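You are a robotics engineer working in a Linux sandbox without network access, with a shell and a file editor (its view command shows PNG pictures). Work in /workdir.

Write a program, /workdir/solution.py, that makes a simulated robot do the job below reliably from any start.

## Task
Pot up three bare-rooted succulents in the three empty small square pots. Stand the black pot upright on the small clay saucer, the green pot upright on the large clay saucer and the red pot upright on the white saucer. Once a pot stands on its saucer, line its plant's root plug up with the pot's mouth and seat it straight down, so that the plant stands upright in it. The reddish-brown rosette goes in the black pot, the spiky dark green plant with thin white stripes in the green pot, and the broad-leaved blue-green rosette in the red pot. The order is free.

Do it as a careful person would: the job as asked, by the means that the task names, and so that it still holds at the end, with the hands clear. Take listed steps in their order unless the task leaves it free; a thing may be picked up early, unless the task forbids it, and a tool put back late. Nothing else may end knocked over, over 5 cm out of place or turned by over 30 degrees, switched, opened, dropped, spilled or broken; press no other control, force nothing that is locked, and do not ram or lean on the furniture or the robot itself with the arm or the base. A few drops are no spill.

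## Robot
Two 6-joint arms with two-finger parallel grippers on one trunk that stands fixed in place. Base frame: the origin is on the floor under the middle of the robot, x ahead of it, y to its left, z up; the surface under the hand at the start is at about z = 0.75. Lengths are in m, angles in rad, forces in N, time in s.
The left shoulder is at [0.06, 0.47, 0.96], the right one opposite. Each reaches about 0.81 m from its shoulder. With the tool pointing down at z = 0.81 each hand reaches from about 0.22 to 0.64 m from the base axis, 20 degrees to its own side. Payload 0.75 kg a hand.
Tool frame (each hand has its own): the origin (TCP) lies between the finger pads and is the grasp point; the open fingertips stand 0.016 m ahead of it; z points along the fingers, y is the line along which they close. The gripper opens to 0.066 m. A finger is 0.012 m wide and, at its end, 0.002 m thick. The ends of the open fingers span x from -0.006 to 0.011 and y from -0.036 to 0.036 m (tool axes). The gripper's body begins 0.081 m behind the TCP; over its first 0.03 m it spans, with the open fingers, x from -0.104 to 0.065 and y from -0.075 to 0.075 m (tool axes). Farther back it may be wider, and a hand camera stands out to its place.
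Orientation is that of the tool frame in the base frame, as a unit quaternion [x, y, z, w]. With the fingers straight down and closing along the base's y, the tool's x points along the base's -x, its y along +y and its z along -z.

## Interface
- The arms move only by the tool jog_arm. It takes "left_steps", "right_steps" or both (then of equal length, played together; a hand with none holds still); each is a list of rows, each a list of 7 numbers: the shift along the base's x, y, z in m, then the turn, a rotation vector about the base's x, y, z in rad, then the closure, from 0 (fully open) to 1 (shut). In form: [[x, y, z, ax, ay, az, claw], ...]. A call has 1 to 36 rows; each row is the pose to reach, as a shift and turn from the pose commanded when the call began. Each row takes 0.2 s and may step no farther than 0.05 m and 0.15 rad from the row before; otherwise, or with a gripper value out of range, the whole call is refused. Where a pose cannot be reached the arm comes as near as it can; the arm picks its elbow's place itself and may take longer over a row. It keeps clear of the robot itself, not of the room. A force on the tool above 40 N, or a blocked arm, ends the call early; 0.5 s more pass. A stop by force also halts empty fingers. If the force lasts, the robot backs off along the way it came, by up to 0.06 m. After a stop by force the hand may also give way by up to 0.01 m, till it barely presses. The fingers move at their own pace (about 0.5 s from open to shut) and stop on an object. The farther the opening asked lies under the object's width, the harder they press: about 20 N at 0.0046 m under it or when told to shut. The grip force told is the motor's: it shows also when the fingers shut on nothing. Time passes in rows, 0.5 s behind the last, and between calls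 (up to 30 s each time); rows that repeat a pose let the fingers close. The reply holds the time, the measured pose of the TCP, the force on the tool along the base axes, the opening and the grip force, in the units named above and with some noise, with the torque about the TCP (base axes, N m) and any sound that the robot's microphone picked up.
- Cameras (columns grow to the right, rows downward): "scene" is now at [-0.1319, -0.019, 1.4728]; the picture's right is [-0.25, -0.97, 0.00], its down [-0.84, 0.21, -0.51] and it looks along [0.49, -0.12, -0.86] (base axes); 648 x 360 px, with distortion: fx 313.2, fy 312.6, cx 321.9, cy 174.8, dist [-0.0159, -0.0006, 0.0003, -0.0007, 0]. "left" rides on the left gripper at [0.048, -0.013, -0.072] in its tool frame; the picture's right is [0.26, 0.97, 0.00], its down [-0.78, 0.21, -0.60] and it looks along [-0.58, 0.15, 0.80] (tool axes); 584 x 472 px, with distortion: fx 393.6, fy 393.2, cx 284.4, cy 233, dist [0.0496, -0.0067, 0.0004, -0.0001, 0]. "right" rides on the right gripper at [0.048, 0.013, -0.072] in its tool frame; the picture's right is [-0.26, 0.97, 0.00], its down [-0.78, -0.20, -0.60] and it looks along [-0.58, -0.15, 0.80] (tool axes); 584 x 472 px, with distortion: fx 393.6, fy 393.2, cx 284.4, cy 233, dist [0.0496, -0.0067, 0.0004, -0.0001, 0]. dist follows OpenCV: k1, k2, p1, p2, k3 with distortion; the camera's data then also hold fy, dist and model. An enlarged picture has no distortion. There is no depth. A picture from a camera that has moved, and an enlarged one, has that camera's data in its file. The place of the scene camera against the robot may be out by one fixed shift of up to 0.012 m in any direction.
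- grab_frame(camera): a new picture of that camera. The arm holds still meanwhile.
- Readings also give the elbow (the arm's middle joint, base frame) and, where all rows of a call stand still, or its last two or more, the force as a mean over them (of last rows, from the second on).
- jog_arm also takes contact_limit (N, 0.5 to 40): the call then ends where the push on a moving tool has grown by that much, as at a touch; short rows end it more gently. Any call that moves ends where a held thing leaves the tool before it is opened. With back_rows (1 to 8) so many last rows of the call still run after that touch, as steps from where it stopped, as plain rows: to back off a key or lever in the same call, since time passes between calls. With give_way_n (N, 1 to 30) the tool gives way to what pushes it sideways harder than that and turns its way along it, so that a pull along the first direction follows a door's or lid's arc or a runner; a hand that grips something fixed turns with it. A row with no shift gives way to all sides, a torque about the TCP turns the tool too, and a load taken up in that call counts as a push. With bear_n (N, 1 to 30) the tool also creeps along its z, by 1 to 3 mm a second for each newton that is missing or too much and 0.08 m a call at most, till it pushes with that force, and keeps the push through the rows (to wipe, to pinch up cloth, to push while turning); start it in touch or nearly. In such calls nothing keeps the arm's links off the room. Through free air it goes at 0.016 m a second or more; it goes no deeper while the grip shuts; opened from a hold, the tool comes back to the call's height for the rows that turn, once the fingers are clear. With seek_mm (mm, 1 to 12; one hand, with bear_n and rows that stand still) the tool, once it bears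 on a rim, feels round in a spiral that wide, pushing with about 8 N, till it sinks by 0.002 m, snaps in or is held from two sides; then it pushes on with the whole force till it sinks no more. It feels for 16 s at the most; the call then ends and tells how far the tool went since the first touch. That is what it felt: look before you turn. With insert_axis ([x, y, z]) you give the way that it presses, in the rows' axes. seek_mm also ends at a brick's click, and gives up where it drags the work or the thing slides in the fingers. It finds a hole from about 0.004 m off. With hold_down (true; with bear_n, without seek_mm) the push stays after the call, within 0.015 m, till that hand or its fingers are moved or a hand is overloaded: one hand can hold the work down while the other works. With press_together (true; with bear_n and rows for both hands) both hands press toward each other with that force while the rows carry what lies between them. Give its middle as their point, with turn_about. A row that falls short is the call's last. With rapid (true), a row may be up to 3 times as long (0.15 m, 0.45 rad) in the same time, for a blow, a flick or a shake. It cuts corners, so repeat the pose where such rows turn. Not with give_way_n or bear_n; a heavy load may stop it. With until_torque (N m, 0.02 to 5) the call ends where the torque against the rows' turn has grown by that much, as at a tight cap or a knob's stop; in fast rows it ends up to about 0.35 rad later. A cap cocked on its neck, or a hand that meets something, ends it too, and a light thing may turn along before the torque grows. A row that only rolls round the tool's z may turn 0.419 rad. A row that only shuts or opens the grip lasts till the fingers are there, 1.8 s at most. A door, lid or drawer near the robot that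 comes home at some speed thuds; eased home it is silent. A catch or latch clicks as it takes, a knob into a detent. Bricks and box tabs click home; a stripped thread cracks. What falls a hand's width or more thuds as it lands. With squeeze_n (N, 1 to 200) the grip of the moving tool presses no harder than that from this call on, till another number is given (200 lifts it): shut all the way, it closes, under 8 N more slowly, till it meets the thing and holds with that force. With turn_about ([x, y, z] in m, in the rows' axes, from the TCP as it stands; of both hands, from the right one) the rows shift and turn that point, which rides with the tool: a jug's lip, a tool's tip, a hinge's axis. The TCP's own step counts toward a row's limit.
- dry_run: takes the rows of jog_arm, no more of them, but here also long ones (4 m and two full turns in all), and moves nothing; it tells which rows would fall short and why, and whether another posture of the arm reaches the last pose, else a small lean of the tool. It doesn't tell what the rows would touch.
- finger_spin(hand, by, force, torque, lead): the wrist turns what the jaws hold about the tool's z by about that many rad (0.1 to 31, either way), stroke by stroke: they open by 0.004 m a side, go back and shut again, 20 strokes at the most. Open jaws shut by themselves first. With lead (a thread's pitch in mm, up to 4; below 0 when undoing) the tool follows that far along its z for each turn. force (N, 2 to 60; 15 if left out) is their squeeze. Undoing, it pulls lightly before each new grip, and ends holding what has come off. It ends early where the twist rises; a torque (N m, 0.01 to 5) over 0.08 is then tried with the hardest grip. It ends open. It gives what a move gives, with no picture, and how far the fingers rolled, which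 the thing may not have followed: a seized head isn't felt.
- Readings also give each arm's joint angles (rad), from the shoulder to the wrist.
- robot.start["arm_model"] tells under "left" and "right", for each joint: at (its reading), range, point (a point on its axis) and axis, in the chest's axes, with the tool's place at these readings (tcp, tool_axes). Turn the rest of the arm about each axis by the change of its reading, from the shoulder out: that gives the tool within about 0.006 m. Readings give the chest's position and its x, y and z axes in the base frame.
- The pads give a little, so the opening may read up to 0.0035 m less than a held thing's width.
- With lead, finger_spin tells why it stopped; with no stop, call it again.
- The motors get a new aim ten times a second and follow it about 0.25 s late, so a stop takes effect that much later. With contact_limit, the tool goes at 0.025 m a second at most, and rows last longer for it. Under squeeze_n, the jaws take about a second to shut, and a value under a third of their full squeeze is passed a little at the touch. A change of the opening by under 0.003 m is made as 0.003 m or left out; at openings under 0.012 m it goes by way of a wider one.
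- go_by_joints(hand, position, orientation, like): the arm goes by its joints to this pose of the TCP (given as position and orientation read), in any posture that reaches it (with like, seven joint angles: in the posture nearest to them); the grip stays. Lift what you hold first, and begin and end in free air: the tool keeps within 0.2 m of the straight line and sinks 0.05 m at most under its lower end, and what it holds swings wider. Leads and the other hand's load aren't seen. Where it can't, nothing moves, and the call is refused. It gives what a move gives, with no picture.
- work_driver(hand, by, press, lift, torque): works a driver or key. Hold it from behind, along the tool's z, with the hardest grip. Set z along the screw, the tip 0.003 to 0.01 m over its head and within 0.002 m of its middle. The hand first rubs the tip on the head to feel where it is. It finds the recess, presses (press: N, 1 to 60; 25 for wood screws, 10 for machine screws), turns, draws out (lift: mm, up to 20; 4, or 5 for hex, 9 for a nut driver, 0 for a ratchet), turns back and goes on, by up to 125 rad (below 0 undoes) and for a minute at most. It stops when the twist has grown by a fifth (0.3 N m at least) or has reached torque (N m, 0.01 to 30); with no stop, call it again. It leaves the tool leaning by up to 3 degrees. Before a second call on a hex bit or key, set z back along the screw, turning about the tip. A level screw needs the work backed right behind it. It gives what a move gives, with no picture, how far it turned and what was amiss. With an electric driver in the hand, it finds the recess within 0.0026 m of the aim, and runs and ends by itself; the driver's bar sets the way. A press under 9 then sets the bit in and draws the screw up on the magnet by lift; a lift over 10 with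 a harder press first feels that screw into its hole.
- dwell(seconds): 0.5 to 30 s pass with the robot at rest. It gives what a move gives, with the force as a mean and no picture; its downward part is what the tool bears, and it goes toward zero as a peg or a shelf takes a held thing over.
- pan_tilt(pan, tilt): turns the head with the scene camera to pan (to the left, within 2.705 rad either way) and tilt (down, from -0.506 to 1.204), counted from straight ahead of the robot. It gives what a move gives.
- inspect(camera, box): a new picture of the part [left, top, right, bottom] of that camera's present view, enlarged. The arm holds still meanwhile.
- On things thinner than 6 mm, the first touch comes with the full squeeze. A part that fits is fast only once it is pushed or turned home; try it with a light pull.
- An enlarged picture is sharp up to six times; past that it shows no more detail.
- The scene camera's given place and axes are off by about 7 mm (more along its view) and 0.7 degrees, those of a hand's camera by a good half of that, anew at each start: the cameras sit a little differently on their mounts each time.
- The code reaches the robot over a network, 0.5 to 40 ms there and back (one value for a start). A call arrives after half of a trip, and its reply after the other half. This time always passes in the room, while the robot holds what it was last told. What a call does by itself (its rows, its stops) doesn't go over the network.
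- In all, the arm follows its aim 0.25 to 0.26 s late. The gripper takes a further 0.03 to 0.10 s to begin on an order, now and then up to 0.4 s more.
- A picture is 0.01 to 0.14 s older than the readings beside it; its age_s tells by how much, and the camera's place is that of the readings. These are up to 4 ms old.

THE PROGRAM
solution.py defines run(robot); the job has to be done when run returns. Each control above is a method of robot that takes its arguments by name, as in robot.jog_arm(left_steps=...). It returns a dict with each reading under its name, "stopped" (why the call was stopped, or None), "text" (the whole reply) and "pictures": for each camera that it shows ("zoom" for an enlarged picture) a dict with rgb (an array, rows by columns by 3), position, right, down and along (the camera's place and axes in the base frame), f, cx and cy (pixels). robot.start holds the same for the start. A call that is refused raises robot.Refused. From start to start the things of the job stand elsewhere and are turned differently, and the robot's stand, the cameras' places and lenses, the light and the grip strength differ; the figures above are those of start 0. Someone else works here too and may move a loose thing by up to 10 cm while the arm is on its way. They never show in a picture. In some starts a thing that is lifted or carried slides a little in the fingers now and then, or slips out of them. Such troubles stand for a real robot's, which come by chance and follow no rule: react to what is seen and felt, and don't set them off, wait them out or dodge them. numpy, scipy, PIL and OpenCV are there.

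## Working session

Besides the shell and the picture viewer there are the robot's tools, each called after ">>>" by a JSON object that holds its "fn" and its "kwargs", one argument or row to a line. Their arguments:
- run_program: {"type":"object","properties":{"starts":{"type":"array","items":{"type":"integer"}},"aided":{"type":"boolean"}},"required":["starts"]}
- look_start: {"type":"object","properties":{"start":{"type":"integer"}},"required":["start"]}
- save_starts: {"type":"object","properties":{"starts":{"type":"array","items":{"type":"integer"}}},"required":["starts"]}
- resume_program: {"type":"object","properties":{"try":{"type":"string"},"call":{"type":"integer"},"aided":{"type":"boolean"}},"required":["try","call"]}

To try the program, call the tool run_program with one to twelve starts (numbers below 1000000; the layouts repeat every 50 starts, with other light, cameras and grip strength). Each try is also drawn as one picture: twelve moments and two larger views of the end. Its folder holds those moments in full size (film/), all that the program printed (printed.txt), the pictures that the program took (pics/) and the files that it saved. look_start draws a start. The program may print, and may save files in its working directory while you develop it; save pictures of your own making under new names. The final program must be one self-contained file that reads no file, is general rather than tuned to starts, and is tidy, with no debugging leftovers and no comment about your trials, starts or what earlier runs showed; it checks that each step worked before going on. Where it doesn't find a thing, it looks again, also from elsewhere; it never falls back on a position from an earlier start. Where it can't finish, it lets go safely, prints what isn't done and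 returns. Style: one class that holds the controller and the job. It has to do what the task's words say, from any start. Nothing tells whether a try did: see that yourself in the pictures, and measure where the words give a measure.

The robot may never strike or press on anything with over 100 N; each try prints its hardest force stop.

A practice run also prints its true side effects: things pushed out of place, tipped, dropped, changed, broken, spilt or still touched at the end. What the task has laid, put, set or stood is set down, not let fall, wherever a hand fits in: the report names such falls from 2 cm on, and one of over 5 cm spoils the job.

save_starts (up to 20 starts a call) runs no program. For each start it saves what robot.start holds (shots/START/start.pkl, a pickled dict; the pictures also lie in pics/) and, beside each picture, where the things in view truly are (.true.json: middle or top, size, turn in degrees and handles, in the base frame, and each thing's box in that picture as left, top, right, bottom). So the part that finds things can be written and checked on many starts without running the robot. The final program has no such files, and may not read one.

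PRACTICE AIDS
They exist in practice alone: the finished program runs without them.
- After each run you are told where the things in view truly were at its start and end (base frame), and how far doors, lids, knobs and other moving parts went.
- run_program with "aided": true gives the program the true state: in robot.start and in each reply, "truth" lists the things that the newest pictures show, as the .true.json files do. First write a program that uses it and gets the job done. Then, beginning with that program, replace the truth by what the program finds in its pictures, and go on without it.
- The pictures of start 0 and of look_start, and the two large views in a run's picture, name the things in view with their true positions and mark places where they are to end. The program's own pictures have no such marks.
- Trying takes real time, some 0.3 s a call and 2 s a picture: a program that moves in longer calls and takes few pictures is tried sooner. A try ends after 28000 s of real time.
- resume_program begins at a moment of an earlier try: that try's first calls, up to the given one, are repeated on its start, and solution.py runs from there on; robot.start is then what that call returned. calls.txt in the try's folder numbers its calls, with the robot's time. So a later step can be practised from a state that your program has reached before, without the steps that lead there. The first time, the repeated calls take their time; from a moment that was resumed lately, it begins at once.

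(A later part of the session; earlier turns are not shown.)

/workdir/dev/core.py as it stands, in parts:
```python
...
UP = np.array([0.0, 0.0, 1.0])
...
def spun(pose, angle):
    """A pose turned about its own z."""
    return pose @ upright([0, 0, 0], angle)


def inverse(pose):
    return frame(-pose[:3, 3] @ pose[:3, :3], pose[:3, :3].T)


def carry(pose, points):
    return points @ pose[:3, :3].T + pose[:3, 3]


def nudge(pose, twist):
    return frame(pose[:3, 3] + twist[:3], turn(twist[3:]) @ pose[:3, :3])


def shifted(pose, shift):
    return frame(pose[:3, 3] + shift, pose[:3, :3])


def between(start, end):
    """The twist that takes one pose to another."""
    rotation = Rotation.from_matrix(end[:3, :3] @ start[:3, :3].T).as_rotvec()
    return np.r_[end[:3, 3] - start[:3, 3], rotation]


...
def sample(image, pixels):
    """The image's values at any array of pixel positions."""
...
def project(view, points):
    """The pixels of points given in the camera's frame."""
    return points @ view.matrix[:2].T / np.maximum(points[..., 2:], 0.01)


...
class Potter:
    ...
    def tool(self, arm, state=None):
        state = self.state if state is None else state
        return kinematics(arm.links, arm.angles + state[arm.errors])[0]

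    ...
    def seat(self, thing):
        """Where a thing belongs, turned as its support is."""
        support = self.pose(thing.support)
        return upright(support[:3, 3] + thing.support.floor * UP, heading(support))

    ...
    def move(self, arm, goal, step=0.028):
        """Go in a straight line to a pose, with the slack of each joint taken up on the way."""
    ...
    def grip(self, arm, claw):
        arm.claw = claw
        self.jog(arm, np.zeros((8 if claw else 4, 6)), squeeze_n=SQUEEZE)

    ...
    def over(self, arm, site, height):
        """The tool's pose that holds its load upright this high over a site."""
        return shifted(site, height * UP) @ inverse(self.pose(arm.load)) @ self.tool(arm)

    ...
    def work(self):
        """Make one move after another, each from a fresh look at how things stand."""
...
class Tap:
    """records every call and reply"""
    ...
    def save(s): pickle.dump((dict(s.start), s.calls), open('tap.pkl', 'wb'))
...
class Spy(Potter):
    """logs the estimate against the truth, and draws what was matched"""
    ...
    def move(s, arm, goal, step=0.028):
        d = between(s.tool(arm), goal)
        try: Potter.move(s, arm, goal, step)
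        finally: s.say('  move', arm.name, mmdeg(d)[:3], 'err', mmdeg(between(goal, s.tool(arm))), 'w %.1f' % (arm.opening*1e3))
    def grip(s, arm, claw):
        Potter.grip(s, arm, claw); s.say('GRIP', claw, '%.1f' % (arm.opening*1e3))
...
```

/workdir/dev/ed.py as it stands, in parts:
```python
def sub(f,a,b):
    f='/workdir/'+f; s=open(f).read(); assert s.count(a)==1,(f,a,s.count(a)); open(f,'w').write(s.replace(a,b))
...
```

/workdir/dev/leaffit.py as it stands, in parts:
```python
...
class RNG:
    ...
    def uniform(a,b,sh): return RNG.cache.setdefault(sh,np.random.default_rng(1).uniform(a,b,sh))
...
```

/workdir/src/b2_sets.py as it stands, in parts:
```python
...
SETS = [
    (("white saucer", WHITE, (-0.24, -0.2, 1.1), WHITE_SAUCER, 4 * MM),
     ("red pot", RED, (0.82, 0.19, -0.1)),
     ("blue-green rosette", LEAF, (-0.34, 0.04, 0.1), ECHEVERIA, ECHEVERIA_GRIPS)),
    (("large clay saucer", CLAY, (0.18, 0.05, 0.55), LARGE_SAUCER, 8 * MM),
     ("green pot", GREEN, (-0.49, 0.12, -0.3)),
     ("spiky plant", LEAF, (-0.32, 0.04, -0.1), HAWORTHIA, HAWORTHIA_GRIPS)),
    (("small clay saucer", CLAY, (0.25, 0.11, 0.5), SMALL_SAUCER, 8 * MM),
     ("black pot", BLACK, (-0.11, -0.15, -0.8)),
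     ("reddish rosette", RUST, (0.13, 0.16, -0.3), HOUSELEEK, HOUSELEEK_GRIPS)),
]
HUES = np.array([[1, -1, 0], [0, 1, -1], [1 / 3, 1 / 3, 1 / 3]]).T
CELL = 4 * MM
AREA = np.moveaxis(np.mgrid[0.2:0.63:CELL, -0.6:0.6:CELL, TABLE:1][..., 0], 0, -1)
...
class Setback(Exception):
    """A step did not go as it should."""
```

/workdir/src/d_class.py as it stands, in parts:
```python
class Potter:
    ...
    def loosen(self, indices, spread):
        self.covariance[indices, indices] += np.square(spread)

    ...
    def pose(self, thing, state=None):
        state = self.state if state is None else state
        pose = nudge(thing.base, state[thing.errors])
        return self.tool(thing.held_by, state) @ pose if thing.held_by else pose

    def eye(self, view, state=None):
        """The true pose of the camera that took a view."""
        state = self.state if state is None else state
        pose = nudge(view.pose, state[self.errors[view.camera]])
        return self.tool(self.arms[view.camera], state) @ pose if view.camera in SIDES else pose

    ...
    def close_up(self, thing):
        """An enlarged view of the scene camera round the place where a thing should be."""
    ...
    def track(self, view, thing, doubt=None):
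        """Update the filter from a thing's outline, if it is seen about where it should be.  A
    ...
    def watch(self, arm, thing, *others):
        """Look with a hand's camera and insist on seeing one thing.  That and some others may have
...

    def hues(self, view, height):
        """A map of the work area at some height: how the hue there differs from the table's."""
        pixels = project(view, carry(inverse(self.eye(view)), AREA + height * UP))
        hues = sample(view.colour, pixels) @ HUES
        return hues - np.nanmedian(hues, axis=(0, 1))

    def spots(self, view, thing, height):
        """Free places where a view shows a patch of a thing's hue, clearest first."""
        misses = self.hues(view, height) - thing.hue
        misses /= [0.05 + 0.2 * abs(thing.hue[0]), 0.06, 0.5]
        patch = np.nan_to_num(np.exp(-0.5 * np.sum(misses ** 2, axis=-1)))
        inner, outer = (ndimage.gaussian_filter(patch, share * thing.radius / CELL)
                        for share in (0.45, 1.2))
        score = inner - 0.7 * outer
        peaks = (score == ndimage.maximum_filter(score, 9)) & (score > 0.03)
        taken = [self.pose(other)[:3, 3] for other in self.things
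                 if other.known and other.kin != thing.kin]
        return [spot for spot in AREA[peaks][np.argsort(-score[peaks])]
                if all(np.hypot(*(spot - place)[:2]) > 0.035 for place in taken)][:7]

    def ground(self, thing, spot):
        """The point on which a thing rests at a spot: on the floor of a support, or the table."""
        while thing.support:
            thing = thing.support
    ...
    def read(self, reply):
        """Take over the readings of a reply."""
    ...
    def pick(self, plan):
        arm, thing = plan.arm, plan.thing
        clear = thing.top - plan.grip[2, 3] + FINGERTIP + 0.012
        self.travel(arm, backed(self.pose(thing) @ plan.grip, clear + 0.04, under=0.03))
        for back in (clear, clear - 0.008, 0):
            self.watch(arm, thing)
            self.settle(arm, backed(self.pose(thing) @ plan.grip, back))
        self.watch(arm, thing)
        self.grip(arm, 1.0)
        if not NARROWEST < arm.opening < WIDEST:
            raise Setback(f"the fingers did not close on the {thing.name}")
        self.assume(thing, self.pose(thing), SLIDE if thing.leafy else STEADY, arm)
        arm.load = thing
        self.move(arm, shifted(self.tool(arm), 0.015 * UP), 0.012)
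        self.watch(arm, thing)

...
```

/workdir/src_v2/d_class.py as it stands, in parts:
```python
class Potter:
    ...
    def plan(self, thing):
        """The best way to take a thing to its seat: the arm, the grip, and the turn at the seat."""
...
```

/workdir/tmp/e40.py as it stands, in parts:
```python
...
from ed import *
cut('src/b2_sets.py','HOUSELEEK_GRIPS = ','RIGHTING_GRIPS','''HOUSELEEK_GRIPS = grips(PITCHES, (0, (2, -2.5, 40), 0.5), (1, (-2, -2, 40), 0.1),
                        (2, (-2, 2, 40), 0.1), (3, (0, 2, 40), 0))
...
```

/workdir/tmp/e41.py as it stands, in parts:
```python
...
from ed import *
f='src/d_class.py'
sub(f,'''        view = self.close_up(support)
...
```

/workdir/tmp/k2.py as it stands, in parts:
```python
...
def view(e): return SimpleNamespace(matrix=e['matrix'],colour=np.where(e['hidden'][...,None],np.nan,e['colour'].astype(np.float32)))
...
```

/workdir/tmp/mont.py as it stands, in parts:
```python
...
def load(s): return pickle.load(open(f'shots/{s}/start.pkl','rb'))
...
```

```bash
cd /workdir; export OMP_NUM_THREADS=1; python3 - <<'EOF'
import sys; sys.path.insert(0,'dev')
from ed import *
f='src/d_class.py'
s=open(f).read()
a=s.index('    def hues(self, view, height):'); b=s.index('        peaks = (score ==')
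s=s[:a]+'''    def spots(self, view, thing, height):
        """Free places where a view shows a patch of a thing's hue and size at some height,
        clearest first.  Pots and plants also look rougher than the table."""
        pixels = project(view, carry(inverse(self.eye(view)), AREA + height * UP))
        hues = sample(view.colour, pixels) @ HUES
        hues -= np.nanmedian(hues, axis=(0, 1))
        leeway = (0.05 + 0.2 * abs(thing.hue[0]), 0.07, 0.5) if thing.support else SAUCER_LEEWAY
        patch = np.nan_to_num(np.exp(-0.5 * np.sum(((hues - thing.hue) / leeway) ** 2, axis=-1)))
        radii = np.hypot(*np.mgrid[-40:41, -40:41]) * CELL / thing.radius
        if thing.support:
            grey, radii = np.nan_to_num(hues[..., 2]), radii / 0.8
            rough = ndimage.gaussian_filter(np.abs(grey - ndimage.median_filter(grey, 3)), 2)
            patch *= np.minimum(rough / 0.015, 1)
        disc, ring = radii < 1, (radii > 1) & (radii < 1.5)
        score = cv2.filter2D(patch, -1, disc / disc.sum() - 0.8 * ring / ring.sum(),
                             borderType=cv2.BORDER_CONSTANT)
'''+s[b:]
open(f,'w').write(s)
g='src/b2_sets.py'
for a,b in [("(-0.24, -0.2, 1.1)","(-0.2, -0.16, 1.1)"),("(0.18, 0.05, 0.55)","(0.16, 0.05, 0.6)"),("(0.25, 0.11, 0.5)","(0.3, 0.15, 0.45)"),("(0.82, 0.19, -0.1)","(0.9, 0.2, -0.5)"),("(-0.49, 0.12, -0.3)","(-0.48, 0.15, -0.7)"),("(-0.11, -0.15, -0.8)","(-0.1, -0.14, -1.1)"),("(-0.34, 0.04, 0.1)","(-0.3, 0.06, 0.0)"),("(-0.32, 0.04, -0.1)","(-0.28, 0.06, -0.15)"),("(0.13, 0.16, -0.3)","(0.14, 0.19, -0.35)")]: sub(g,a,b)
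sub(g,"CELL = 4","SAUCER_LEEWAY = (0.25, 0.15, 0.25)\nCELL = 4")
sub(f,'''        for back in (clear, clear - 0.008, 0):
            self.watch(arm, thing)
''','''        if not self.track(self.close_up(thing), thing):
            self.loosen(thing.errors[:2], [0.02, 0.02])
        for back in (clear, clear - 0.008, 0):
            self.watch(arm, thing)
            if np.linalg.norm(between(plan.origin, self.pose(thing))[:3]) > 0.03:
                raise Setback(f"the {thing.name} has been moved")
''')
EOF
python3 dev/mk.py dev/x4.py; python3 tmp/t48.py; grep -h "BACKOUT\|PICK" runs/039*/log.txt runs/042*/log.txt | grep -B1 BACKOUT | cut -c1-135 | sed "s/{'name.*centre'//" | head -50
```

```text
white saucer         first 90/91 err [10.8 15.1 22.4] [(1, 105)]
large clay saucer    first 91/91 err [ 8.1 10.4 12.4] []
small clay saucer    first 91/91 err [ 4.2  6.  11.2] []
red pot              first 91/91 err [12.7 21.6 24.7] []
green pot            first 91/91 err [ 9.1 13.3 22.4] []
black pot            first 91/91 err [ 9.1 11.4 13.2] []
blue-green rosette   first 78/91 err [ 8.9 14.9 16.2] [(1, 172), (1, 165), (1, 163), (1, 161), (1, 157), (1, 102), (1, 101), (1, 76)]
spiky plant          first 91/91 err [ 7.1  9.6 10.8] []
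reddish rosette      first 91/91 err [ 3.1  5.4 12. ] []
29 PICK red pot right cost 0.22 side 0 pitch 0.05 rel yaw 26 : [0.417, -0.448, 0.779], '
31 BACKOUT red pot right cost 0.22 side 0 pitch 0.05 rel yaw 26 : [0.368, -0.52, 0.779],
--
144 PICK green pot right cost 0.30 side 90 pitch 0.25 rel yaw 39 : [0.272, -0.105, 0.77
147 BACKOUT green pot right cost 0.30 side 90 pitch 0.25 rel yaw 39 : [0.263, -0.157, 0
--
18 PICK black pot left cost 0.10 side 270 pitch 0.05 rel yaw -21 : [0.342, 0.169, 0.779],
22 BACKOUT black pot left cost 0.10 side 270 pitch 0.05 rel yaw -22 : [0.36, 0.251, 0.779
--
27 PICK black pot left cost 0.14 side 180 pitch 0.05 rel yaw -46 : [0.341, 0.208, 0.779],
29 BACKOUT black pot left cost 0.14 side 180 pitch 0.05 rel yaw -46 : [0.385, 0.258, 0.77
--
184 PICK spiky plant right cost 0.55 side 230 pitch 0.45 rel yaw 22 : [0.258, 0.059, 0.803], 'size'
191 BACKOUT spiky plant right cost 0.55 side 230 pitch 0.45 rel yaw 22 : [0.286, -0.02, 0.803], 'si
--
12 PICK black pot left cost 0.11 side 270 pitch 0.05 rel yaw -35 : [0.255, 0.08, 0.779], 
15 BACKOUT black pot left cost 0.11 side 270 pitch 0.05 rel yaw -35 : [0.31, 0.024, 0.779
--
53 PICK reddish rosette left cost 0.18 side 0 pitch 0.05 rel yaw 62 : [0.272, 0.305, 0.793], 'size': 
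55 BACKOUT reddish rosette left cost 0.18 side 0 pitch 0.05 rel yaw 62 : [0.304, 0.257, 0.793], 'size
--
216 PICK spiky plant left cost 1.54 side 176 pitch 0.45 rel yaw -26 : [0.35, 0.055, 0.803], 'size':
219 BACKOUT spiky plant left cost 1.54 side 176 pitch 0.45 rel yaw -26 : [0.429, 0.104, 0.803], 'si
--
129 PICK red pot right cost 0.40 side 0 pitch 0.25 rel yaw -0 : [0.565, -0.229, 0.785], 
131 BACKOUT red pot right cost 0.40 side 0 pitch 0.25 rel yaw -0 : [0.565, -0.229, 0.785
137 PICK red pot right cost 0.68 side 0 pitch 0.25 rel yaw -3 : [0.565, -0.229, 0.785], 
139 BACKOUT red pot right cost 0.68 side 0 pitch 0.25 rel yaw -3 : [0.565, -0.229, 0.785
145 PICK red pot right cost 0.70 side 0 pitch 0.45 rel yaw -3 : [0.565, -0.229, 0.785], 
147 BACKOUT red pot right cost 0.70 side 0 pitch 0.45 rel yaw -3 : [0.565, -0.229, 0.785
```

```bash
cd /workdir; python3 dev/lg.py 042_start164 184 192 vm | cut -c1-260 | tail -12; python3 dev/lg.py 039_start154 144 148 vm | cut -c1-260 | tail -6
```

```text
184 s: gP 188 0.84 [9.0 3.2 -0.2|0|t1/0]; gP 188 0.84 [9.0 3.2 -0.2|0|t1/0]
184 s182: bP 78 0.81 [12.8 4.3 -0.3|-1|t1/0]; ECH 148 0.61 [5.7 1.5 -1.4|-1|t1/0]; HAW 279 0.72 [9.8 4.9 -0.1|-1]; HOU 113 0.57 [12.6 4.2 0.1|-2|t1/0]
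184 FOUND wS[5.0 2.2 0.3|0] lS[6.7 3.3 1.1|0|t1/0] sS[12.5 3.8 -0.6|0|t1/0] rP[7.2 1.6 -1.3|-1|t1/0] gP[9.0 3.2 -0.2|0|t1/0] bP[12.8 4.3 -0.3|-1|t1/0] ECH[5.7 1.5 -1.4|-1|t1/0] HAW[9.8 4.9 -0.1|-1] HOU[12.6 4.2 0.1|-2|t1/0]
184 PICK HAW right cost 0.55 side 230 pitch 0.45 rel yaw 22 [0.258, 0.059, 0.803] yaw -138.0 tilt 0 foot 0.75
186 R [-60.5 419.1 -128.5] err [1.5 -4.2 -1.3 -0.5 -0.1 -0.1] w 65.9
187 r: F 67 0.62 ; lS 52 1.00 [6.6 3.2 1.2|0|t1/0]; HAW 255 0.72 [8.5 5.7 -0.2|-1]; HAW? 254 0.74 [9.6 6.6 -0.4|-1|t1/0]
188 R [-3.1 52.3 -20.3] err [-0.6 1.3 -0.6 0.1 0. -0. ] w 65.9
189 R [0.6 -1.3 0.6] err [0.4 -0.1 2.3 0.1 -0. 0.2] w 65.9
190 R [-0.4 0.1 -2.3] err [0.3 -0.3 -1.1 0. 0.1 0.2] w 65.9
191 r: F 67 0.65 ; HAW 235 0.04 [-20.9 85.1 -0.2|19|t1/0]; HAW? 236 0.04 [-21.0 85.9 -0.1|20]
191 BACKOUT HAW right cost 0.55 side 230 pitch 0.45 rel yaw 22 [0.286, 02, 0.803] yaw -158.0 tilt 0 foot 0.75
192 GRIP 0 65.9
144 FOUND wS[2.1 -3.6 0.5|0] lS[5.8 -3.6 -0.3|0] sS[8.5 -2.8 0.3|0|t1/0] rP[3.2 -4.3 -0.7|0|t1/0] gP[4.2 -1.8 0.5|-1] bP[9.5 -2.8 -0.4|-1|t1/0] ECH[1.8 -3.4 -0.9|0] HAW[6.3 -1.0 -0.2|-0] HOU[9.6 -3.1 0.1|-1|t1/0]
144 PICK gP right cost 0.30 side 90 pitch 0.25 rel yaw 39 [0.272, -0.105, 0.779] yaw -81.0 tilt 0 foot 0.75
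146 R [-47.1 284. -169. ] err [0.3 -1.5 0.1 -0.2 0.3 -0.2] w 66.1
147 r: F 64 0.79 ; HAW 227 0.62 [6.2 -0.9 -0.2|-0]; lS 24 1.00 [5.8 -3.6 -0.2|0]; gP 192 0.08 [12.7 50.3 0.5|-0]; gP? 192 0.16 [8.8 50 1.2|-7|t1/0]
147 BACKOUT gP right cost 0.30 side 90 pitch 0.25 rel yaw 39 [0.263, -0.157, 0.779] yaw -82.0 tilt 0 foot 0.75
148 GRIP 0 66.1
```

```bash
cd /workdir; cat > dev/x9.py <<'EOF'


class Dropper(Spy):
    """practice only: lets go of one thing on its way, to exercise the recovery"""
    def place(s, p):
        if p.thing is s.victim:
            s.victim = None; arm = p.arm
            goal = s.over(arm, spun(s.seat(p.thing), p.spin), 0.07)
            s.move(arm, shifted(s.tool(arm), 0.04*UP))
            a = s.rng.uniform(0, 6.28); t = s.rng.uniform(0.1, 0.5)*between(s.tool(arm), goal); t[3:] = 0.5*np.array([np.cos(a), np.sin(a), 0])
            s.move(arm, nudge(s.tool(arm), t))
            s.grip(arm, 0.0); s.move(arm, shifted(s.tool(arm), 0.03*UP)); s.grip(arm, 1.0)
            raise Setback('test drop')
        Spy.place(s, p)
def run(robot):
    robot = Tap(robot); p = Dropper(robot)
    p.rng = np.random.default_rng(int(abs(robot.start['left_position'][0])*1e4+abs(robot.start['right_position'][1])*1e4))
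    k = int(p.rng.integers(3)); p.jobs = (p.things[3+k], p.things[6+k]); p.victim = p.jobs[int(p.rng.uniform() > 0.25)]; print('victim', p.victim.name)
    try: p.work()
    finally: robot.save()
EOF
python3 dev/mk.py dev/x9.py
```

```text
(no output)
```

>>> {"fn": "run_program", "kwargs": {
  "starts": [175,176,177],
  "aided": true
}}

```text
start 175: the program ran to its end; ended at 240 s after 134 calls; force stops 0; side effects: none; picture: runs/043_start175/film.png
truly, at the start (base frame, m): red houseleek nursery pot middle [0.405, 0.064, 0.779], turned 17.0 degrees; pot saucer top [0.503, 0.181, 0.758], turned 27.0 degrees; zebra haworthia nursery pot middle [0.374, -0.155, 0.779], turned -33.0 degrees; clay saucer top [0.527, -0.04, 0.758], turned 91.0 degrees; blue echeveria nursery pot middle [0.505, -0.446, 0.779], turned 112.0 degrees; saucer top [0.51, -0.3, 0.754], turned -90.0 degrees; red houseleek middle [0.363, 0.161, 0.793], turned -9.0 degrees; pot spare top [0.405, 0.064, 0.753], turned 17.0 degrees; zebra haworthia middle [0.367, -0.027, 0.803], turned 90.0 degrees; pot spare top [0.374, -0.155, 0.753], turned -33.0 degrees; blue echeveria middle [0.363, -0.329, 0.797], turned -75.0 degrees; pot red top [0.505, -0.446, 0.753], turned 112.0 degrees; white saucer middle [0.51, -0.3, 0.761], turned -90.0 degrees; clay saucer middle [0.527, -0.04, 0.764], turned 91.0 degrees; green echeveria middle [0.755, -0.281, 0.801], turned -89.0 degrees; plant saucer middle [0.503, 0.181, 0.76], turned 27.0 degrees
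truly, at the end (base frame, m): red houseleek nursery pot middle [0.405, 0.064, 0.779], turned 17.0 degrees; pot saucer top [0.503, 0.181, 0.758], turned 27.0 degrees; zebra haworthia nursery pot middle [0.526, -0.04, 0.787], turned -137.0 degrees; clay saucer top [0.527, -0.04, 0.758], turned 91.0 degrees; blue echeveria nursery pot middle [0.505, -0.446, 0.779], turned 112.0 degrees; saucer top [0.51, -0.3, 0.754], turned -90.0 degrees; red houseleek middle [0.363, 0.161, 0.793], turned -9.0 degrees; pot spare top [0.405, 0.064, 0.753], turned 17.0 degrees; zebra haworthia middle [0.529, -0.038, 0.814], turned 43.0 degrees; pot spare top [0.526, -0.04, 0.761], turned -137.0 degrees; blue echeveria middle [0.363, -0.329, 0.797], turned -75.0 degrees; pot red top [0.505, -0.446, 0.753], turned 112.0 degrees; white saucer middle [0.51, -0.3, 0.761], turned -90.0 degrees; plant saucer middle [0.503, 0.181, 0.76], turned 27.0 degrees; watering jug middle [0.685, 0.485, 0.822], turned 110.0 degrees
victim green pot
Setback: test drop
Setback: the green pot has been moved

start 176: the program ran to its end; ended at 323 s after 179 calls; force stops 0; side effects: none; picture: runs/043_start176/film.png
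truly, at the start (base frame, m): red houseleek nursery pot middle [0.358, 0.215, 0.779], turned -169.0 degrees; pot saucer top [0.495, 0.176, 0.758], turned -154.0 degrees; zebra haworthia nursery pot middle [0.376, -0.047, 0.779], turned 85.0 degrees; clay saucer top [0.533, -0.004, 0.758], turned 99.0 degrees; blue echeveria nursery pot middle [0.392, -0.344, 0.779], turned -18.0 degrees; saucer top [0.531, -0.253, 0.754], turned 3.0 degrees; red houseleek middle [0.405, 0.325, 0.793], turned 134.0 degrees; pot spare top [0.358, 0.215, 0.753], turned -169.0 degrees; zebra haworthia middle [0.368, 0.054, 0.803], turned -10.0 degrees; pot spare top [0.376, -0.047, 0.753], turned 85.0 degrees; blue echeveria middle [0.363, -0.14, 0.797], turned -22.0 degrees; pot red top [0.392, -0.344, 0.753], turned -18.0 degrees; plant saucer middle [0.495, 0.176, 0.76], turned -154.0 degrees; clay saucer middle [0.533, -0.004, 0.764], turned 99.0 degrees; metal scoop middle [0.645, 0.3, 0.771], turned 82.0 degrees; white saucer middle [0.531, -0.253, 0.761], turned 3.0 degrees
truly, at the end (base frame, m): red houseleek nursery pot middle [0.358, 0.215, 0.779], turned -169.0 degrees; pot saucer top [0.495, 0.176, 0.758], turned -154.0 degrees; zebra haworthia nursery pot middle [0.536, -0.003, 0.787], turned 134.0 degrees; clay saucer top [0.533, -0.004, 0.758], turned 99.0 degrees; blue echeveria nursery pot middle [0.392, -0.344, 0.779], turned -18.0 degrees; saucer top [0.531, -0.253, 0.754], turned 3.0 degrees; red houseleek middle [0.405, 0.325, 0.793], turned 134.0 degrees; pot spare top [0.358, 0.215, 0.753], turned -169.0 degrees; zebra haworthia middle [0.533, -0.005, 0.814], turned -136.0 degrees; pot spare top [0.536, -0.003, 0.761], turned 134.0 degrees; blue echeveria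 middle [0.387, -0.224, 0.797], turned -11.0 degrees; pot red top [0.392, -0.344, 0.753], turned -18.0 degrees; white saucer middle [0.531, -0.253, 0.761], turned 3.0 degrees; plant saucer middle [0.495, 0.176, 0.76], turned -154.0 degrees; metal scoop middle [0.645, 0.3, 0.771], turned 82.0 degrees; watering jug middle [0.685, 0.585, 0.822], turned 110.0 degrees
victim spiky plant
Setback: test drop

start 177: the program ran to its end; ended at 279 s after 166 calls; force stops 0; side effects: none; picture: runs/043_start177/film.png
truly, at the start (base frame, m): red houseleek nursery pot middle [0.298, 0.211, 0.779], turned 51.0 degrees; pot saucer top [0.402, 0.255, 0.758], turned 94.0 degrees; zebra haworthia nursery pot middle [0.272, -0.024, 0.779], turned -68.0 degrees; clay saucer top [0.42, -0.006, 0.758], turned -94.0 degrees; blue echeveria nursery pot middle [0.261, -0.352, 0.779], turned -56.0 degrees; saucer top [0.463, -0.274, 0.754], turned -123.0 degrees; red houseleek middle [0.363, 0.411, 0.793], turned -33.0 degrees; pot spare top [0.298, 0.211, 0.753], turned 51.0 degrees; zebra haworthia middle [0.28, 0.088, 0.803], turned -49.0 degrees; blue echeveria middle [0.247, -0.159, 0.797], turned -106.0 degrees; pot red top [0.261, -0.352, 0.753], turned -56.0 degrees; white saucer middle [0.463, -0.274, 0.761], turned -123.0 degrees; clay saucer middle [0.42, -0.006, 0.764], turned -94.0 degrees; green echeveria middle [0.655, -0.181, 0.801], turned -89.0 degrees; plant saucer middle [0.402, 0.255, 0.76], turned 94.0 degrees; green echeveria nursery pot middle [0.659, -0.179, 0.779], turned -89.0 degrees
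truly, at the end (base frame, m): red houseleek nursery pot middle [0.409, 0.251, 0.787], turned 43.0 degrees; pot saucer top [0.402, 0.255, 0.758], turned 94.0 degrees; zebra haworthia nursery pot middle [0.272, -0.024, 0.779], turned -68.0 degrees; clay saucer top [0.42, -0.006, 0.758], turned -94.0 degrees; blue echeveria nursery pot middle [0.261, -0.352, 0.779], turned -56.0 degrees; saucer top [0.463, -0.274, 0.754], turned -123.0 degrees; red houseleek middle [0.407, 0.252, 0.804], turned -136.0 degrees; pot spare top [0.409, 0.251, 0.761], turned 43.0 degrees; zebra haworthia middle [0.28, 0.088, 0.803], turned -49.0 degrees; blue echeveria middle [0.247, -0.159, 0.797], turned -106.0 degrees; pot red top [0.261, -0.352, 0.753], turned -56.0 degrees; plant saucer middle [0.402, 0.255, 0.76], turned 94.0 degrees; white saucer middle [0.463, -0.274, 0.761], turned -123.0 degrees; watering jug middle [0.585, 0.585, 0.822], turned 110.0 degrees; metal scoop middle [0.545, 0.3, 0.771], turned 82.0 degrees; plant mister trigger middle [0.715, 0.361, 0.93], turned to -0.0 degrees (shut 0.0, open 20.0)
truly, parts that move: plant mister trigger turns from 0 (shut) to 20 (open) degrees: -0 at the start, -0 to -0 on the way, -0 at the end
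victim reddish rosette
Setback: test drop
```

```bash
cd /workdir; for s in 175 176 177; do echo == $s; python3 dev/lg.py 043_start$s 0 400 x | grep -v "SURVEY\|PLACE " | sed -E 's/^([0-9]+) FOUND.*(gP\[[^]]*\]).*(HAW[^]]*\]).*(HOU.*)/\1 FOUND \2 \3 \4/' | cut -c1-150; done
```

```text
== 175

21 FOUND gP[2.7 -13.6 0.0|1] HAW[3.0 -13.0 0|-0] HOU[5.7 -11.7 0|-1]
21 PICK gP right cost 0.77 side 90 pitch 0.45 rel yaw 104 [0.374, -0.155, 0.779] yaw -33.0 tilt 0 foot 0.75
35 GRIP 1.0 46.9
40 GRIP 0 66.0
42 GRIP 1.0 0.0
42 BACKOUT gP right cost 0.77 side 90 pitch 0.45 rel yaw 104 [0.432, -0.152, 0.779] yaw -41.0 tilt 0 foot 0.75
42 RELEASE [0.432, -0.152, 0.779] yaw -41.0 tilt 0 foot 0.75
43 GRIP 0 66.0
49 FOUND gP[2.0 -4.1 0.6|1] HAW[3.2 -3.5 -0.2|-0] HOU[6.3 -2.3 0|-1]
49 PICK gP right cost 1.26 side 0 pitch 0.45 rel yaw 9 [0.432, -0.152, 0.779] yaw -41.0 tilt 0 foot 0.75
52 BACKOUT gP right cost 1.26 side 0 pitch 0.45 rel yaw 2 [0.4, -0.107, 0.779] yaw -41.0 tilt 0 foot 0.75
53 GRIP 0 66.0
58 FOUND gP[1.9 -3.4 0.9|-0] HAW[3.1 -3.4 -0.2|-0] HOU[6.2 -2.3 0|-1]
58 PICK gP right cost 1.25 side 90 pitch 0.45 rel yaw 92 [0.4, -0.107, 0.779] yaw -41.0 tilt 0 foot 0.75
72 GRIP 1.0 46.9
89 RELEASE [0.527, 039, 0.788] yaw -137.0 tilt 1 foot 0.758
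90 GRIP 0 66.0
91 PLACED gP right cost 1.25 side 90 pitch 0.45 rel yaw 0 [0.527, 04, 0.787] yaw -137.0 tilt 0 foot 0.758
96 FOUND gP[4.2 -4.2 -1.2|-1|t1/0] HAW[2.8 -2.9 0.2|-0] HOU[6.4 -2.0 0|-1]
96 PICK HAW right cost 1.27 side 38 pitch 0.60 rel yaw 73 [0.367, 027, 0.803] yaw 90 tilt 0 foot 0.75
111 GRIP 1.0 25.3
127 RELEASE [0.529, 039, 0.815] yaw 43.0 tilt 1 foot 0.762
128 GRIP 0 65.5
129 PLACED HAW right cost 1.27 side 38 pitch 0.60 rel yaw 38 [0.529, 038, 0.814] yaw 43.0 tilt 0 foot 0.761
134 FOUND gP[5.4 -4.6 -2.0|-0|t1/0] HAW[2.6 -4.1 -2.0|-0] HOU[6.6 -1.7 0.2|-1]
== 176

26 FOUND gP[12.0 0.9 0.0|0] HAW[12.1 1.6 0|1] HOU[11.4 1.6 0|-1]
26 PICK gP right cost 2.13 side 0 pitch 0.60 rel yaw -57 [0.376, 047, 0.779] yaw 85.0 tilt 0 foot 0.75
41 GRIP 1.0 46.8
55 RELEASE [0.535, 003, 0.787] yaw 134.0 tilt 0 foot 0.758
56 GRIP 0 65.8
57 PLACED gP right cost 2.13 side 0 pitch 0.60 rel yaw 1 [0.535, 003, 0.787] yaw 134.0 tilt 0 foot 0.758
66 FOUND gP[18.3 0.6 -0.9|1|t1/0] HAW[17.4 -0.6 0.0|2] HOU[14.1 -0.4 0|-1]
66 PICK HAW right cost 1.52 side 90 pitch 0.60 rel yaw 23 [0.368, 0.054, 0.803] yaw -10 tilt 0 foot 0.75
84 GRIP 1.0 40.3
89 GRIP 0 66.1
91 GRIP 1.0 0.0
91 BACKOUT HAW right cost 1.52 side 90 pitch 0.60 rel yaw 34 [0.377, 0.075, 0.774] yaw 90 tilt 83 foot 0.738
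91 RELEASE [0.377, 0.075, 0.774] yaw 90 tilt 83 foot 0.738
92 GRIP 0 66.1
105 FOUND gP[17.2 0.9 -0.3|1|t1/0] HAW[69.1 -1.4 29.1|-3|t83/83] HOU[14.4 -0.3 0|-1]
105 PICK HAW left cost 4.56 side 90 pitch 0.70 rel yaw -134 [0.377, 0.075, 0.774] yaw 90 tilt 83 foot 0.738
119 GRIP 1.0 40.3
132 RELEASE [0.36, 0.072, 0.803] yaw -65.0 tilt 0 foot 0.75
133 GRIP 0 66.1
139 FOUND gP[16.8 1.3 -0.7|0|t1/0] HAW[15.4 -0.2 0.1|0] HOU[13.3 0.7 0|-1]
139 PICK HAW left cost 1.50 side 90 pitch 0.60 rel yaw 77 [0.36, 0.072, 0.803] yaw -65.0 tilt 0 foot 0.75
152 GRIP 1.0 39.5
173 RELEASE [0.533, 006, 0.818] yaw -136.0 tilt 1 foot 0.764
174 GRIP 0 66.1
175 PLACED HAW left cost 1.50 side 90 pitch 0.60 rel yaw -2 [0.533, 005, 0.814] yaw -136.0 tilt 0 foot 0.761
179 FOUND gP[16.8 1.7 -1.0|1|t1/0] HAW[16.7 1.5 -1.0|1|t1/0] HOU[12.7 1.3 0|-1]
== 177

13 FOUND gP[-1.1 -3.5 0.0|0] HAW[-0.7 -2.8 0|1] HOU[-3.5 -1.4 0|-1]
13 PICK bP left cost 0.14 side 270 pitch 0.05 rel yaw 10 [0.298, 0.211, 0.779] yaw 51.0 tilt 0 foot 0.75
27 GRIP 1.0 46.7
41 RELEASE [0.4, 0.255, 0.788] yaw 58.0 tilt 0 foot 0.759
42 GRIP 0 66.1
43 PLACED bP left cost 0.14 side 270 pitch 0.05 rel yaw 0 [0.4, 0.256, 0.787] yaw 58.0 tilt 0 foot 0.758
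48 FOUND gP[3.5 -7.8 0.0|-0] HAW[4.6 -7.2 0|0] HOU[3.7 -6.3 0|-1]
48 PICK HOU left cost 0.12 side 0 pitch 0.05 rel yaw -22 [0.363, 0.411, 0.793] yaw -33.0 tilt 0 foot 0.75
59 GRIP 1.0 49.9
64 GRIP 0 66.1
66 GRIP 1.0 0.0
66 BACKOUT HOU left cost 0.12 side 0 pitch 0.05 rel yaw -6 [0.247, 0.25, 0.774] yaw -135.0 tilt 84 foot 0.741
66 RELEASE [0.247, 0.25, 0.774] yaw -135.0 tilt 84 foot 0.741
67 GRIP 0 65.8
87 FOUND gP[2.3 -6.9 0.1|-0] HAW[3.2 -6.1 0|0] HOU[-28.2 25.2 24.3|2|t78/84]
87 PICK HOU left cost 3.10 side 90 pitch 0.70 rel yaw 3 [0.247, 0.25, 0.774] yaw -135.0 tilt 84 foot 0.741
97 GRIP 1.0 44.4
106 RELEASE [0.449, 0.37, 0.793] yaw 164.0 tilt 0 foot 0.75
107 GRIP 0 66.1
113 FOUND gP[1.1 -6.8 0.1|-0] HAW[2.4 -6.1 0.0|0] HOU[2.8 -5.6 0.2|-1|t1/0]
113 PICK HOU left cost 0.12 side 130 pitch 0.05 rel yaw -52 [0.449, 0.37, 0.793] yaw 164.0 tilt 0 foot 0.75
129 GRIP 1.0 48.1
145 RELEASE [0.405, 0.252, 0.806] yaw -136.0 tilt 1 foot 0.762
146 GRIP 0 66.1
147 PLACED HOU left cost 0.12 side 130 pitch 0.05 rel yaw 26 [0.407, 0.252, 0.804] yaw -136.0 tilt 0 foot 0.761
166 FOUND gP[1.0 -6.3 0.1|-0] HAW[2.4 -5.6 0.0|0] HOU[2.9 -5.9 0.5|-1|t1/0]
```

```bash
cd /workdir; python3 - <<'EOF'
import pickle
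st,calls=pickle.load(open('runs/043_start176/tap.pkl','rb')); last=None
for k,(n,kw,r) in enumerate(calls[:70],1):
    for t in r.get('truth',[]):
        if t['name']=='blue echeveria' and t['centre']!=last: last=t['centre']; print(k,n,t['centre'],t['yaw'],t['tilt'],r.get('right_position'))
EOF
python3 dev/lg.py 043_start176 26 41 vm | cut -c1-200 | tail -18;  python3 dev/lg.py 043_start177 148 166 v | cut -c1-200
```

```text
1 jog_arm [0.363, -0.14, 0.797] -22.0 0 [0.3193, -0.1539, 1.0321]
27 jog_arm [0.387, -0.224, 0.797] -11.0 0 [0.3134, -0.043, 0.8437]

26 s: HOU 175 0.78 [11.4 1.6 0|-1]; HOU 175 0.78 [11.4 1.6 0|-1]
26 FOUND wS[12.2 1.3 0|0] lS[11.4 1.8 0.1|0] sS[11.3 2.0 0.0|0] rP[12.5 0.3 0.0|1] gP[12.0 0.9 0.0|0] bP[11.6 1.8 0|1] ECH[11.6 0.4 -0.1|-0] HAW[12.1 1.6 0|1] HOU[11.4 1.6 0|-1]
26 PICK gP right cost 2.13 side 0 pitch 0.60 rel yaw -57 [0.376, 047, 0.779] yaw 85.0 tilt 0 foot 0.75
27 R [-16.4 398.9 -182.4] err [-0.3 -3.4 -2.2 -0.6 0.3 -0. ] w 66.1
29 r: F 68 0.88 ; HAW 43 0.95 [11.7 -1.3 0|1]; ECH 66 0.16 [-12.2 82.5 0|-11]; gP 192 0.92 [11.8 -1.8 -0.1|-0]; gP? 192 0.91 [12.0 -1.7 0|-1]
30 R [50.6 -17.4 -13.5] err [-1.6 0.2 -1.3 0.4 -0.1 -0.2] w 66.1
31 R [1.6 -0.2 1.3] err [-0.2 0.4 -0.8 0.1 -0.1 -0.1] w 66.1
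32 r: F 68 1.00 ; HAW 11 0.00 [12.5 -1.0 0.1|1]; ECH 54 0.00 [-11.2 81.9 -0.1|-11]; lS 77 0.77 [12.2 -1.6 0.1|0]; gP 170 0.91 [13.3 -2.1 0.2|-0|t1/0]; gP? 170 0.93 [12.4 -2.3 0.1|-1|t1/0]
33 R [4.9 -0.3 -4.9] err [0.8 2.2 2.1 0.2 -0. 0.3] w 66.1
34 R [-0.8 -2.2 -2.1] err [1.7 0.2 1.6 -0. 0.1 -0.1] w 66.1
35 R [-1.7 -0.2 -1.6] err [1.6 -0.3 -1. -0.1 0.1 -0.4] w 66.1
36 R [-1.6 0.3 1. ] err [0.2 -0.2 1. 0. -0.1 0.1] w 66.1
37 r: F 68 0.98 ; HAW 6 0.00 [12.9 -1.5 0.0|1]; ECH 44 0.00 [-10.7 81.5 -0.1|-11]; lS 75 0.77 [12.1 -1.9 0.0|0]; gP 167 0.92 [13.2 -2.9 0.3|-1|t1/0]; gP? 168 0.92 [13.1 -2.8 0.3|-1|t1/0]
38 R [13.2 -1.3 -21.1] err [-2.2 -1.2 -2.4 -0.4 0.1 0.5] w 66.1
39 R [2.2 1.2 2.4] err [0.4 0.5 -0.8 0.1 0.2 -0.2] w 66.1
40 r: F 68 0.89 ; ECH 26 0.00 [-10.8 80.8 -0.1|-11]; lS 54 0.71 [12.2 -2.0 0|0]; gP 158 0.97 [13.3 -3.5 0.4|-1|t1/0]; gP? 159 0.99 [13.4 -3.4 0.4|-1|t1/0]
41 GRIP 1.0 46.8

149 s: wS 226 0.77 [-1.2 -7.3 0|0]; lS 205 0.93 [0.5 -6.8 0.0|0]; sS 98 0.95 [1.9 -6.0 0.1|0|t1/0]; rP 188 0.80 [-0.9 -7.5 0.0|-0]; gP 188 0.87 [1.1 -6.5 0.0|-0]
150 s: bP 112 0.67 [1.3 -4.3 0.0|0|t1/0]; bP 113 0.55 [3.6 -6.7 -0.3|-2|t2/0]
151 s: bP 113 0.59 [1.4 -5.7 0.1|-1]; bP 113 0.56 [1.4 -5.6 0.1|-0]
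152 s: bP 188 0.50 [230.4 -163.1 -8.0|41]; bP 188 0.44 [204.4 -142.3 -8.0|11]
153 s: bP 105 0.18 [-194.6 -414.5 -8.0|-43]; bP 75 0.13 [-169.6 -416.0 -8.0|4]
154 s: bP 192 0.15 [-194.4 -269.2 -8.0|-44]; bP 192 0.16 [-194.3 -261.8 -8.0|-44]
155 s: bP 188 0.19 [-214.9 259.5 -8.0|-17]; bP 188 0.18 [-217.5 256.3 -8.0|3]
156 s: bP 164 0.17 [-193.6 -150.2 -8.0|-43]; bP 166 0.13 [-191.6 -147.3 -8.0|34]
157 s: bP 188 0.19 [-199.1 -572.5 -8.0|19]; bP 192 0.14 [-210 -611.4 -8.0|-10]
158 s: bP 129 0.22 [-195.2 -407.3 -8.0|-44]; bP 142 0.10 [-198.4 -401.7 -8.0|21]
159 s: bP 188 0.48 [265.1 -162.1 13.7|9|t76/0]; bP 188 0.41 [276.4 -147.7 14.2|33|t87/0]
160 s: bP 188 0.21 [-218.1 -260.5 12.3|32|t84/0]; bP 188 0.20 [-219.9 -274.3 13.0|44|t86/0]
161 s: bP 188 0.40 [-261.7 178.5 11.4|-43|t67/0]; bP 188 0.37 [-207.3 142.1 11.5|1|t81/0]
162 s: bP 106 0.17 [-140.1 -447.6 12.5|-3|t89/0]; bP 92 0.16 [-135.3 -440.2 12.8|15|t81/0]
163 s: bP 188 0.23 [-227.7 -644.8 12.3|4|t84/0]; bP 188 0.24 [-240.8 -625.1 12.7|-44|t83/0]
164 s: bP 162 0.46 [-263.7 -116.1 12.7|-40|t67/0]; bP 168 0.27 [-134.0 -138.9 12.7|-40|t98/0]
165 s: bP 152 0.17 [-249.4 -393.3 12.2|44|t89/0]; bP 127 0.19 [-233.8 -421.7 12.1|-4|t66/0]
165 s150: bP 112 0.67 [1.3 -4.3 0.0|0|t1/0]
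165 s149: ECH 202 0.83 [0.3 -6.9 0|-0]; HAW 296 0.70 [2.6 -5.8 0.0|0]
166 s: HOU 102 0.86 [2.9 -5.9 0.5|-1|t1/0]; HOU 102 0.86 [2.9 -5.9 0.5|-1|t1/0]
166 FOUND wS[-1.2 -7.0 0|0] lS[0.3 -6.6 0.0|0] sS[1.7 -5.7 0.1|0|t1/0] rP[-0.8 -7.3 0.0|-0] gP[1.0 -6.3 0.1|-0] bP[1.1 -4.1 0|0|t1/0] ECH[0.2 -6.7 0|-0] HAW[2.4 -5.6 0.0|0] HOU[2.9 -5.9 0.5|-1|t1/0]
```

```bash
cd /workdir; python3 tmp/t31.py '039*' '041*' '042*' | cut -c1-330; python3 tmp/t20.py '042*' HOU HAW ECH | tail -40 | cut -c1-170
```

```text
white saucer 186 true fit p0,5,50 [0.59 0.66 0.78] seen [183.  184.  197.5] [(0.59, 201, 33, '042_start163'), (0.62, 226, 48, '039_start156'), (0.62, 226, 81, '039_start156')]
     false [(0.77, 226, 47, 0, '042_start172')]
large clay saucer 187 true fit p0,5,50 [0.81  0.853 0.94 ] seen [159. 169. 199.] [(0.81, 169, 237, '042_start173'), (0.81, 205, 195, '039_start150'), (0.82, 188, 56, '039_start150')]
     false []
small clay saucer 186 true fit p0,5,50 [0.78   0.8125 0.94  ] seen [86. 93. 96.] [(0.78, 93, 139, '042_start165'), (0.78, 97, 59, '042_start167'), (0.8, 95, 173, '042_start163')]
     false [(1.0, 137, 7, 0, '042_start172')]
red pot 184 true fit p0,5,50 [0.66 0.74 0.92] seen [ 47.    57.55 122.5 ] [(0.66, 188, 127, '042_start170'), (0.73, 184, 70, '042_start168'), (0.73, 188, 76, '042_start165')]
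     false [(0.88, 188, 8, 0, '042_start172'), (0.82, 188, 8, 0, '042_start168'), (0.8, 188, 47, 0, '042_start172'), (0.7, 188, 129, 90, '042_start170'), (0.5, 188, 8, 0, '039_start155'), (0.48, 188, 11, 0, '042_start167')]
green pot 186 true fit p0,5,50 [0.74  0.78  0.925] seen [133.   138.25 188.  ] [(0.74, 188, 56, '039_start150'), (0.75, 188, 64, '042_start173'), (0.75, 188, 122, '039_start150')]
     false [(0.93, 188, 9, 0, '042_start168')]
black pot 186 true fit p0,5,50 [0.58   0.6625 0.855 ] seen [ 64.  65. 127.] [(0.58, 188, 11, '039_start160'), (0.62, 188, 10, '039_start161'), (0.62, 188, 10, '042_start169')]
     false [(0.74, 192, 37, 107, '039_start159'), (0.74, 188, 11, 0, '042_start168'), (0.67, 188, 19, 71, '042_start166'), (0.66, 188, 15, 0, '039_start150'), (0.65, 188, 17, 74, '042_start170'), (0.59, 192, 18, 90, '039_start151')]
blue-green rosette 186 true fit p0,5,50 [0.45   0.6025 0.75  ] seen [107.   111.75 169.  ] [(0.45, 161, 166, '039_start155'), (0.46, 161, 132, '039_start155'), (0.48, 124, 184, '039_start161')]
     false [(0.73, 206, 13, 0, '042_start168')]
spiky plant 185 true fit p0,5,50 [0.41  0.544 0.7  ] seen [168.  180.2 282. ] [(0.41, 172, 233, '039_start150'), (0.51, 258, 56, '039_start150'), (0.51, 282, 70, '042_start168')]
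     false [(0.89, 283, 15, 0, '042_start172'), (0.7, 295, 15, 0, '042_start168'), (0.52, 88, 225, 94, '039_start152')]
reddish rosette 173 true fit p0,5,50 [0.54 0.58 0.77] seen [ 98. 104. 113.] [(0.54, 104, 243, '039_start151'), (0.55, 110, 128, '042_start166'), (0.55, 110, 196, '042_start166')]
     false [(0.93, 194, 72, 0, '042_start169'), (0.9, 193, 109, 0, '042_start169'), (0.86, 107, 179, 7, '042_start169'), (0.85, 108, 224, 7, '042_start169'), (0.83, 103, 269, 7, '042_start169'), (0.82, 108, 214, 7, '042_start169')]
63 HOU s180 p0.05 w50 drop  2 tilt  1 | insert  -1   1  -2 |   0  -1   1 |   0   0   0 end tilt 0  estdrop 2.6 tips 2.0
64 HOU s0 p0.05 w49 drop  0 tilt  1 | insert   0  -1  -1 |   0   0   0 |   0   0   0 end tilt 0  estdrop -0.2 tips 3.6
65 HOU s0 p0.05 w49 drop  1 tilt  1 | insert   0   0   0 |   1   0   0 |   0   0   0 end tilt 0  estdrop 0.5 tips 1.5
66 HOU s180 p0.05 w50 drop  1 tilt  2 | insert  -1   1   1 |  -2  -2   0 |   0   0   0 end tilt 0  estdrop 3.3 tips 2.1
67 HOU s310 p0.05 w46 drop  3 tilt  0 | insert   0   0   0 |   0   0   0 |   0   0   0 end tilt 0  estdrop 0.9 tips 1.7
69 HOU s177 p0.25 w49 drop -1 tilt  5 | insert   0   1   3 |   0   0   0 |   0   0   0 end tilt 0  estdrop -1.3 tips -0.0
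70 HOU s130 p0.05 w47 drop  2 tilt  1 | insert   0   1   0 |   0   0   0 |   0   0   0 end tilt 0  estdrop 2.0 tips 2.0
71 HOU s90 p0.25 w50 drop  1 tilt  0 | insert  -1   1   0 |   0   1   0 |   0   0   0 end tilt 0  estdrop 0.4 tips 0.5
72 HOU s180 p0.05 w50 drop  4 tilt  1 | insert   0   0   0 |   0   0   0 |   0   0   0 end tilt 0  estdrop 3.5 tips 2.3
73 HOU s0 p0.05 w50 drop  1 tilt  1 | insert  -3   3   0 |   3   3   0 |  -4  -4   0 end tilt 0  estdrop 1.6 tips 0.1
74 HOU s0 p0.05 w50 drop  0 tilt  1 | insert  -2  -1   1 |   0  -1   0 |   0   0   0 end tilt 0  estdrop -0.1 tips 2.0
63 HAW s230 p0.60 w37 drop  0 tilt  0 | insert   0   1   1 |   0   0   1 |   0   0   0 end tilt 0  estdrop -0.1 tips 8.5
64 HAW s176 p0.45 w31 drop -1 tilt  2 | insert  -1  -1   0 |   0   0   0 |   0   0   0 end tilt 0  estdrop -0.4 tips 8.2
65 HAW s230 p0.60 w38 drop  0 tilt  0 | insert   1   1   2 |   0   0   0 |   0   0   0 end tilt 0  estdrop 0.0 tips 9.9
66 HAW s230 p0.75 w39 drop -1 tilt  1 | insert   1  -1   1 |   0   0   0 |   0   0   0 end tilt 0  estdrop -1.0 tips 11.0
67 HAW s225 p0.25 w36 drop  2 tilt  2 | insert  -1   2   0 |   0  -1  -1 |   0   0   0 end tilt 0  estdrop -0.6 tips 1.5
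68 HAW s230 p0.45 w41 drop  0 tilt  1 | insert  -1   0   1 |   0   0   0 |   0   0   0 end tilt 0  estdrop -0.7 tips 12.7
69 HAW s230 p0.75 w41 drop  4 tilt  1 | insert   2   6   0 |   2   0   0 |   0   0   0 end tilt 0  estdrop -1.4 tips 17.1
70 HAW s90 p0.60 w36 drop  0 tilt  0 | insert  -2   2   0 |   0   0   0 |   0   0   0 end tilt 0  estdrop -1.2 tips 3.5
71 HAW s176 p0.45 w32 drop  3 tilt  1 | insert   0  -1   0 |   0   0  -1 |   0   0   0 end tilt 0  estdrop 0.6 tips 12.6
72 HAW s90 p0.60 w42 drop -1 tilt  2 | insert  -3   3   3 |   0   0   0 |   0   0   0 end tilt 0  estdrop -0.5 tips 5.8
73 HAW s230 p0.45 w36 drop  2 tilt  1 | insert  -1  -1   0 |   0   0   0 |   0   0   0 end tilt 0  estdrop -0.9 tips 6.1
74 HAW s230 p0.45 w36 drop  3 tilt  1 | insert   0   1   2 |   0   1   0 |   0   0   0 end tilt 0  estdrop 0.6 tips 8.7
63 ECH s310 p0.05 w49 drop  2 tilt  0 | insert   1  -1  -1 |   0   0   0 |   0   0   0 end tilt 0  estdrop 0.1 tips 1.7
64 ECH s135 p0.05 w49 drop -1 tilt  2 | insert  -1   0   1 |   0   0   0 |   0   0   0 end tilt 0  estdrop 0.5 tips 2.1
65 ECH s310 p0.05 w49 drop  0 tilt  1 | insert   0  -1  -1 |   0   0   0 |   0   0   0 end tilt 0  estdrop -0.7 tips 1.7
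66 ECH s135 p0.05 w50 drop  6 tilt  1 | insert   0   0   0 |   0   0   1 |   0   0   0 end tilt 0  estdrop 5.8 tips 0.6
67 ECH s135 p0.05 w49 drop  3 tilt  3 | insert  -1  -1   1 |   0   1   1 |   0   0   0 end tilt 0  estdrop 2.2 tips 2.3
68 ECH s310 p0.05 w49 drop  1 tilt  1 | insert  -1   1  -1 |   0  -2   1 |   0   0   0 end tilt 0  estdrop 1.1 tips 2.5
69 ECH s310 p0.25 w49 drop  2 tilt  0 | insert  -1  -1   0 |   0   0   0 |   0   0  -1 end tilt 0  estdrop 0.4 tips 1.2
70 ECH s310 p0.25 w49 drop  2 tilt  1 | insert  -1  -2  -1 |   0  -2  -2 |   0   0   0 end tilt 0  estdrop 0.8 tips 0.8
71 ECH s310 p0.25 w49 drop  4 tilt  0 | insert   0  -1  -1 |  -1   0   0 |   0   0   0 end tilt 0  estdrop 2.1 tips 1.7
72 ECH s310 p0.25 w50 drop  6 tilt  0 | insert   0   0  -2 |  -2   0  -4 |   0  -1   1 end tilt 0  estdrop 4.3 tips 5.3
73 ECH s310 p0.05 w49 drop  1 tilt  1 | insert   1   1  -1 |  -1   0   0 |   0   0   0 end tilt 0  estdrop 0.1 tips 1.2
74 ECH s310 p0.05 w49 drop  1 tilt  1 | insert   0   0  -2 |   0   1   0 |   0   0   0 end tilt 0  estdrop -0.7 tips 1.9
```

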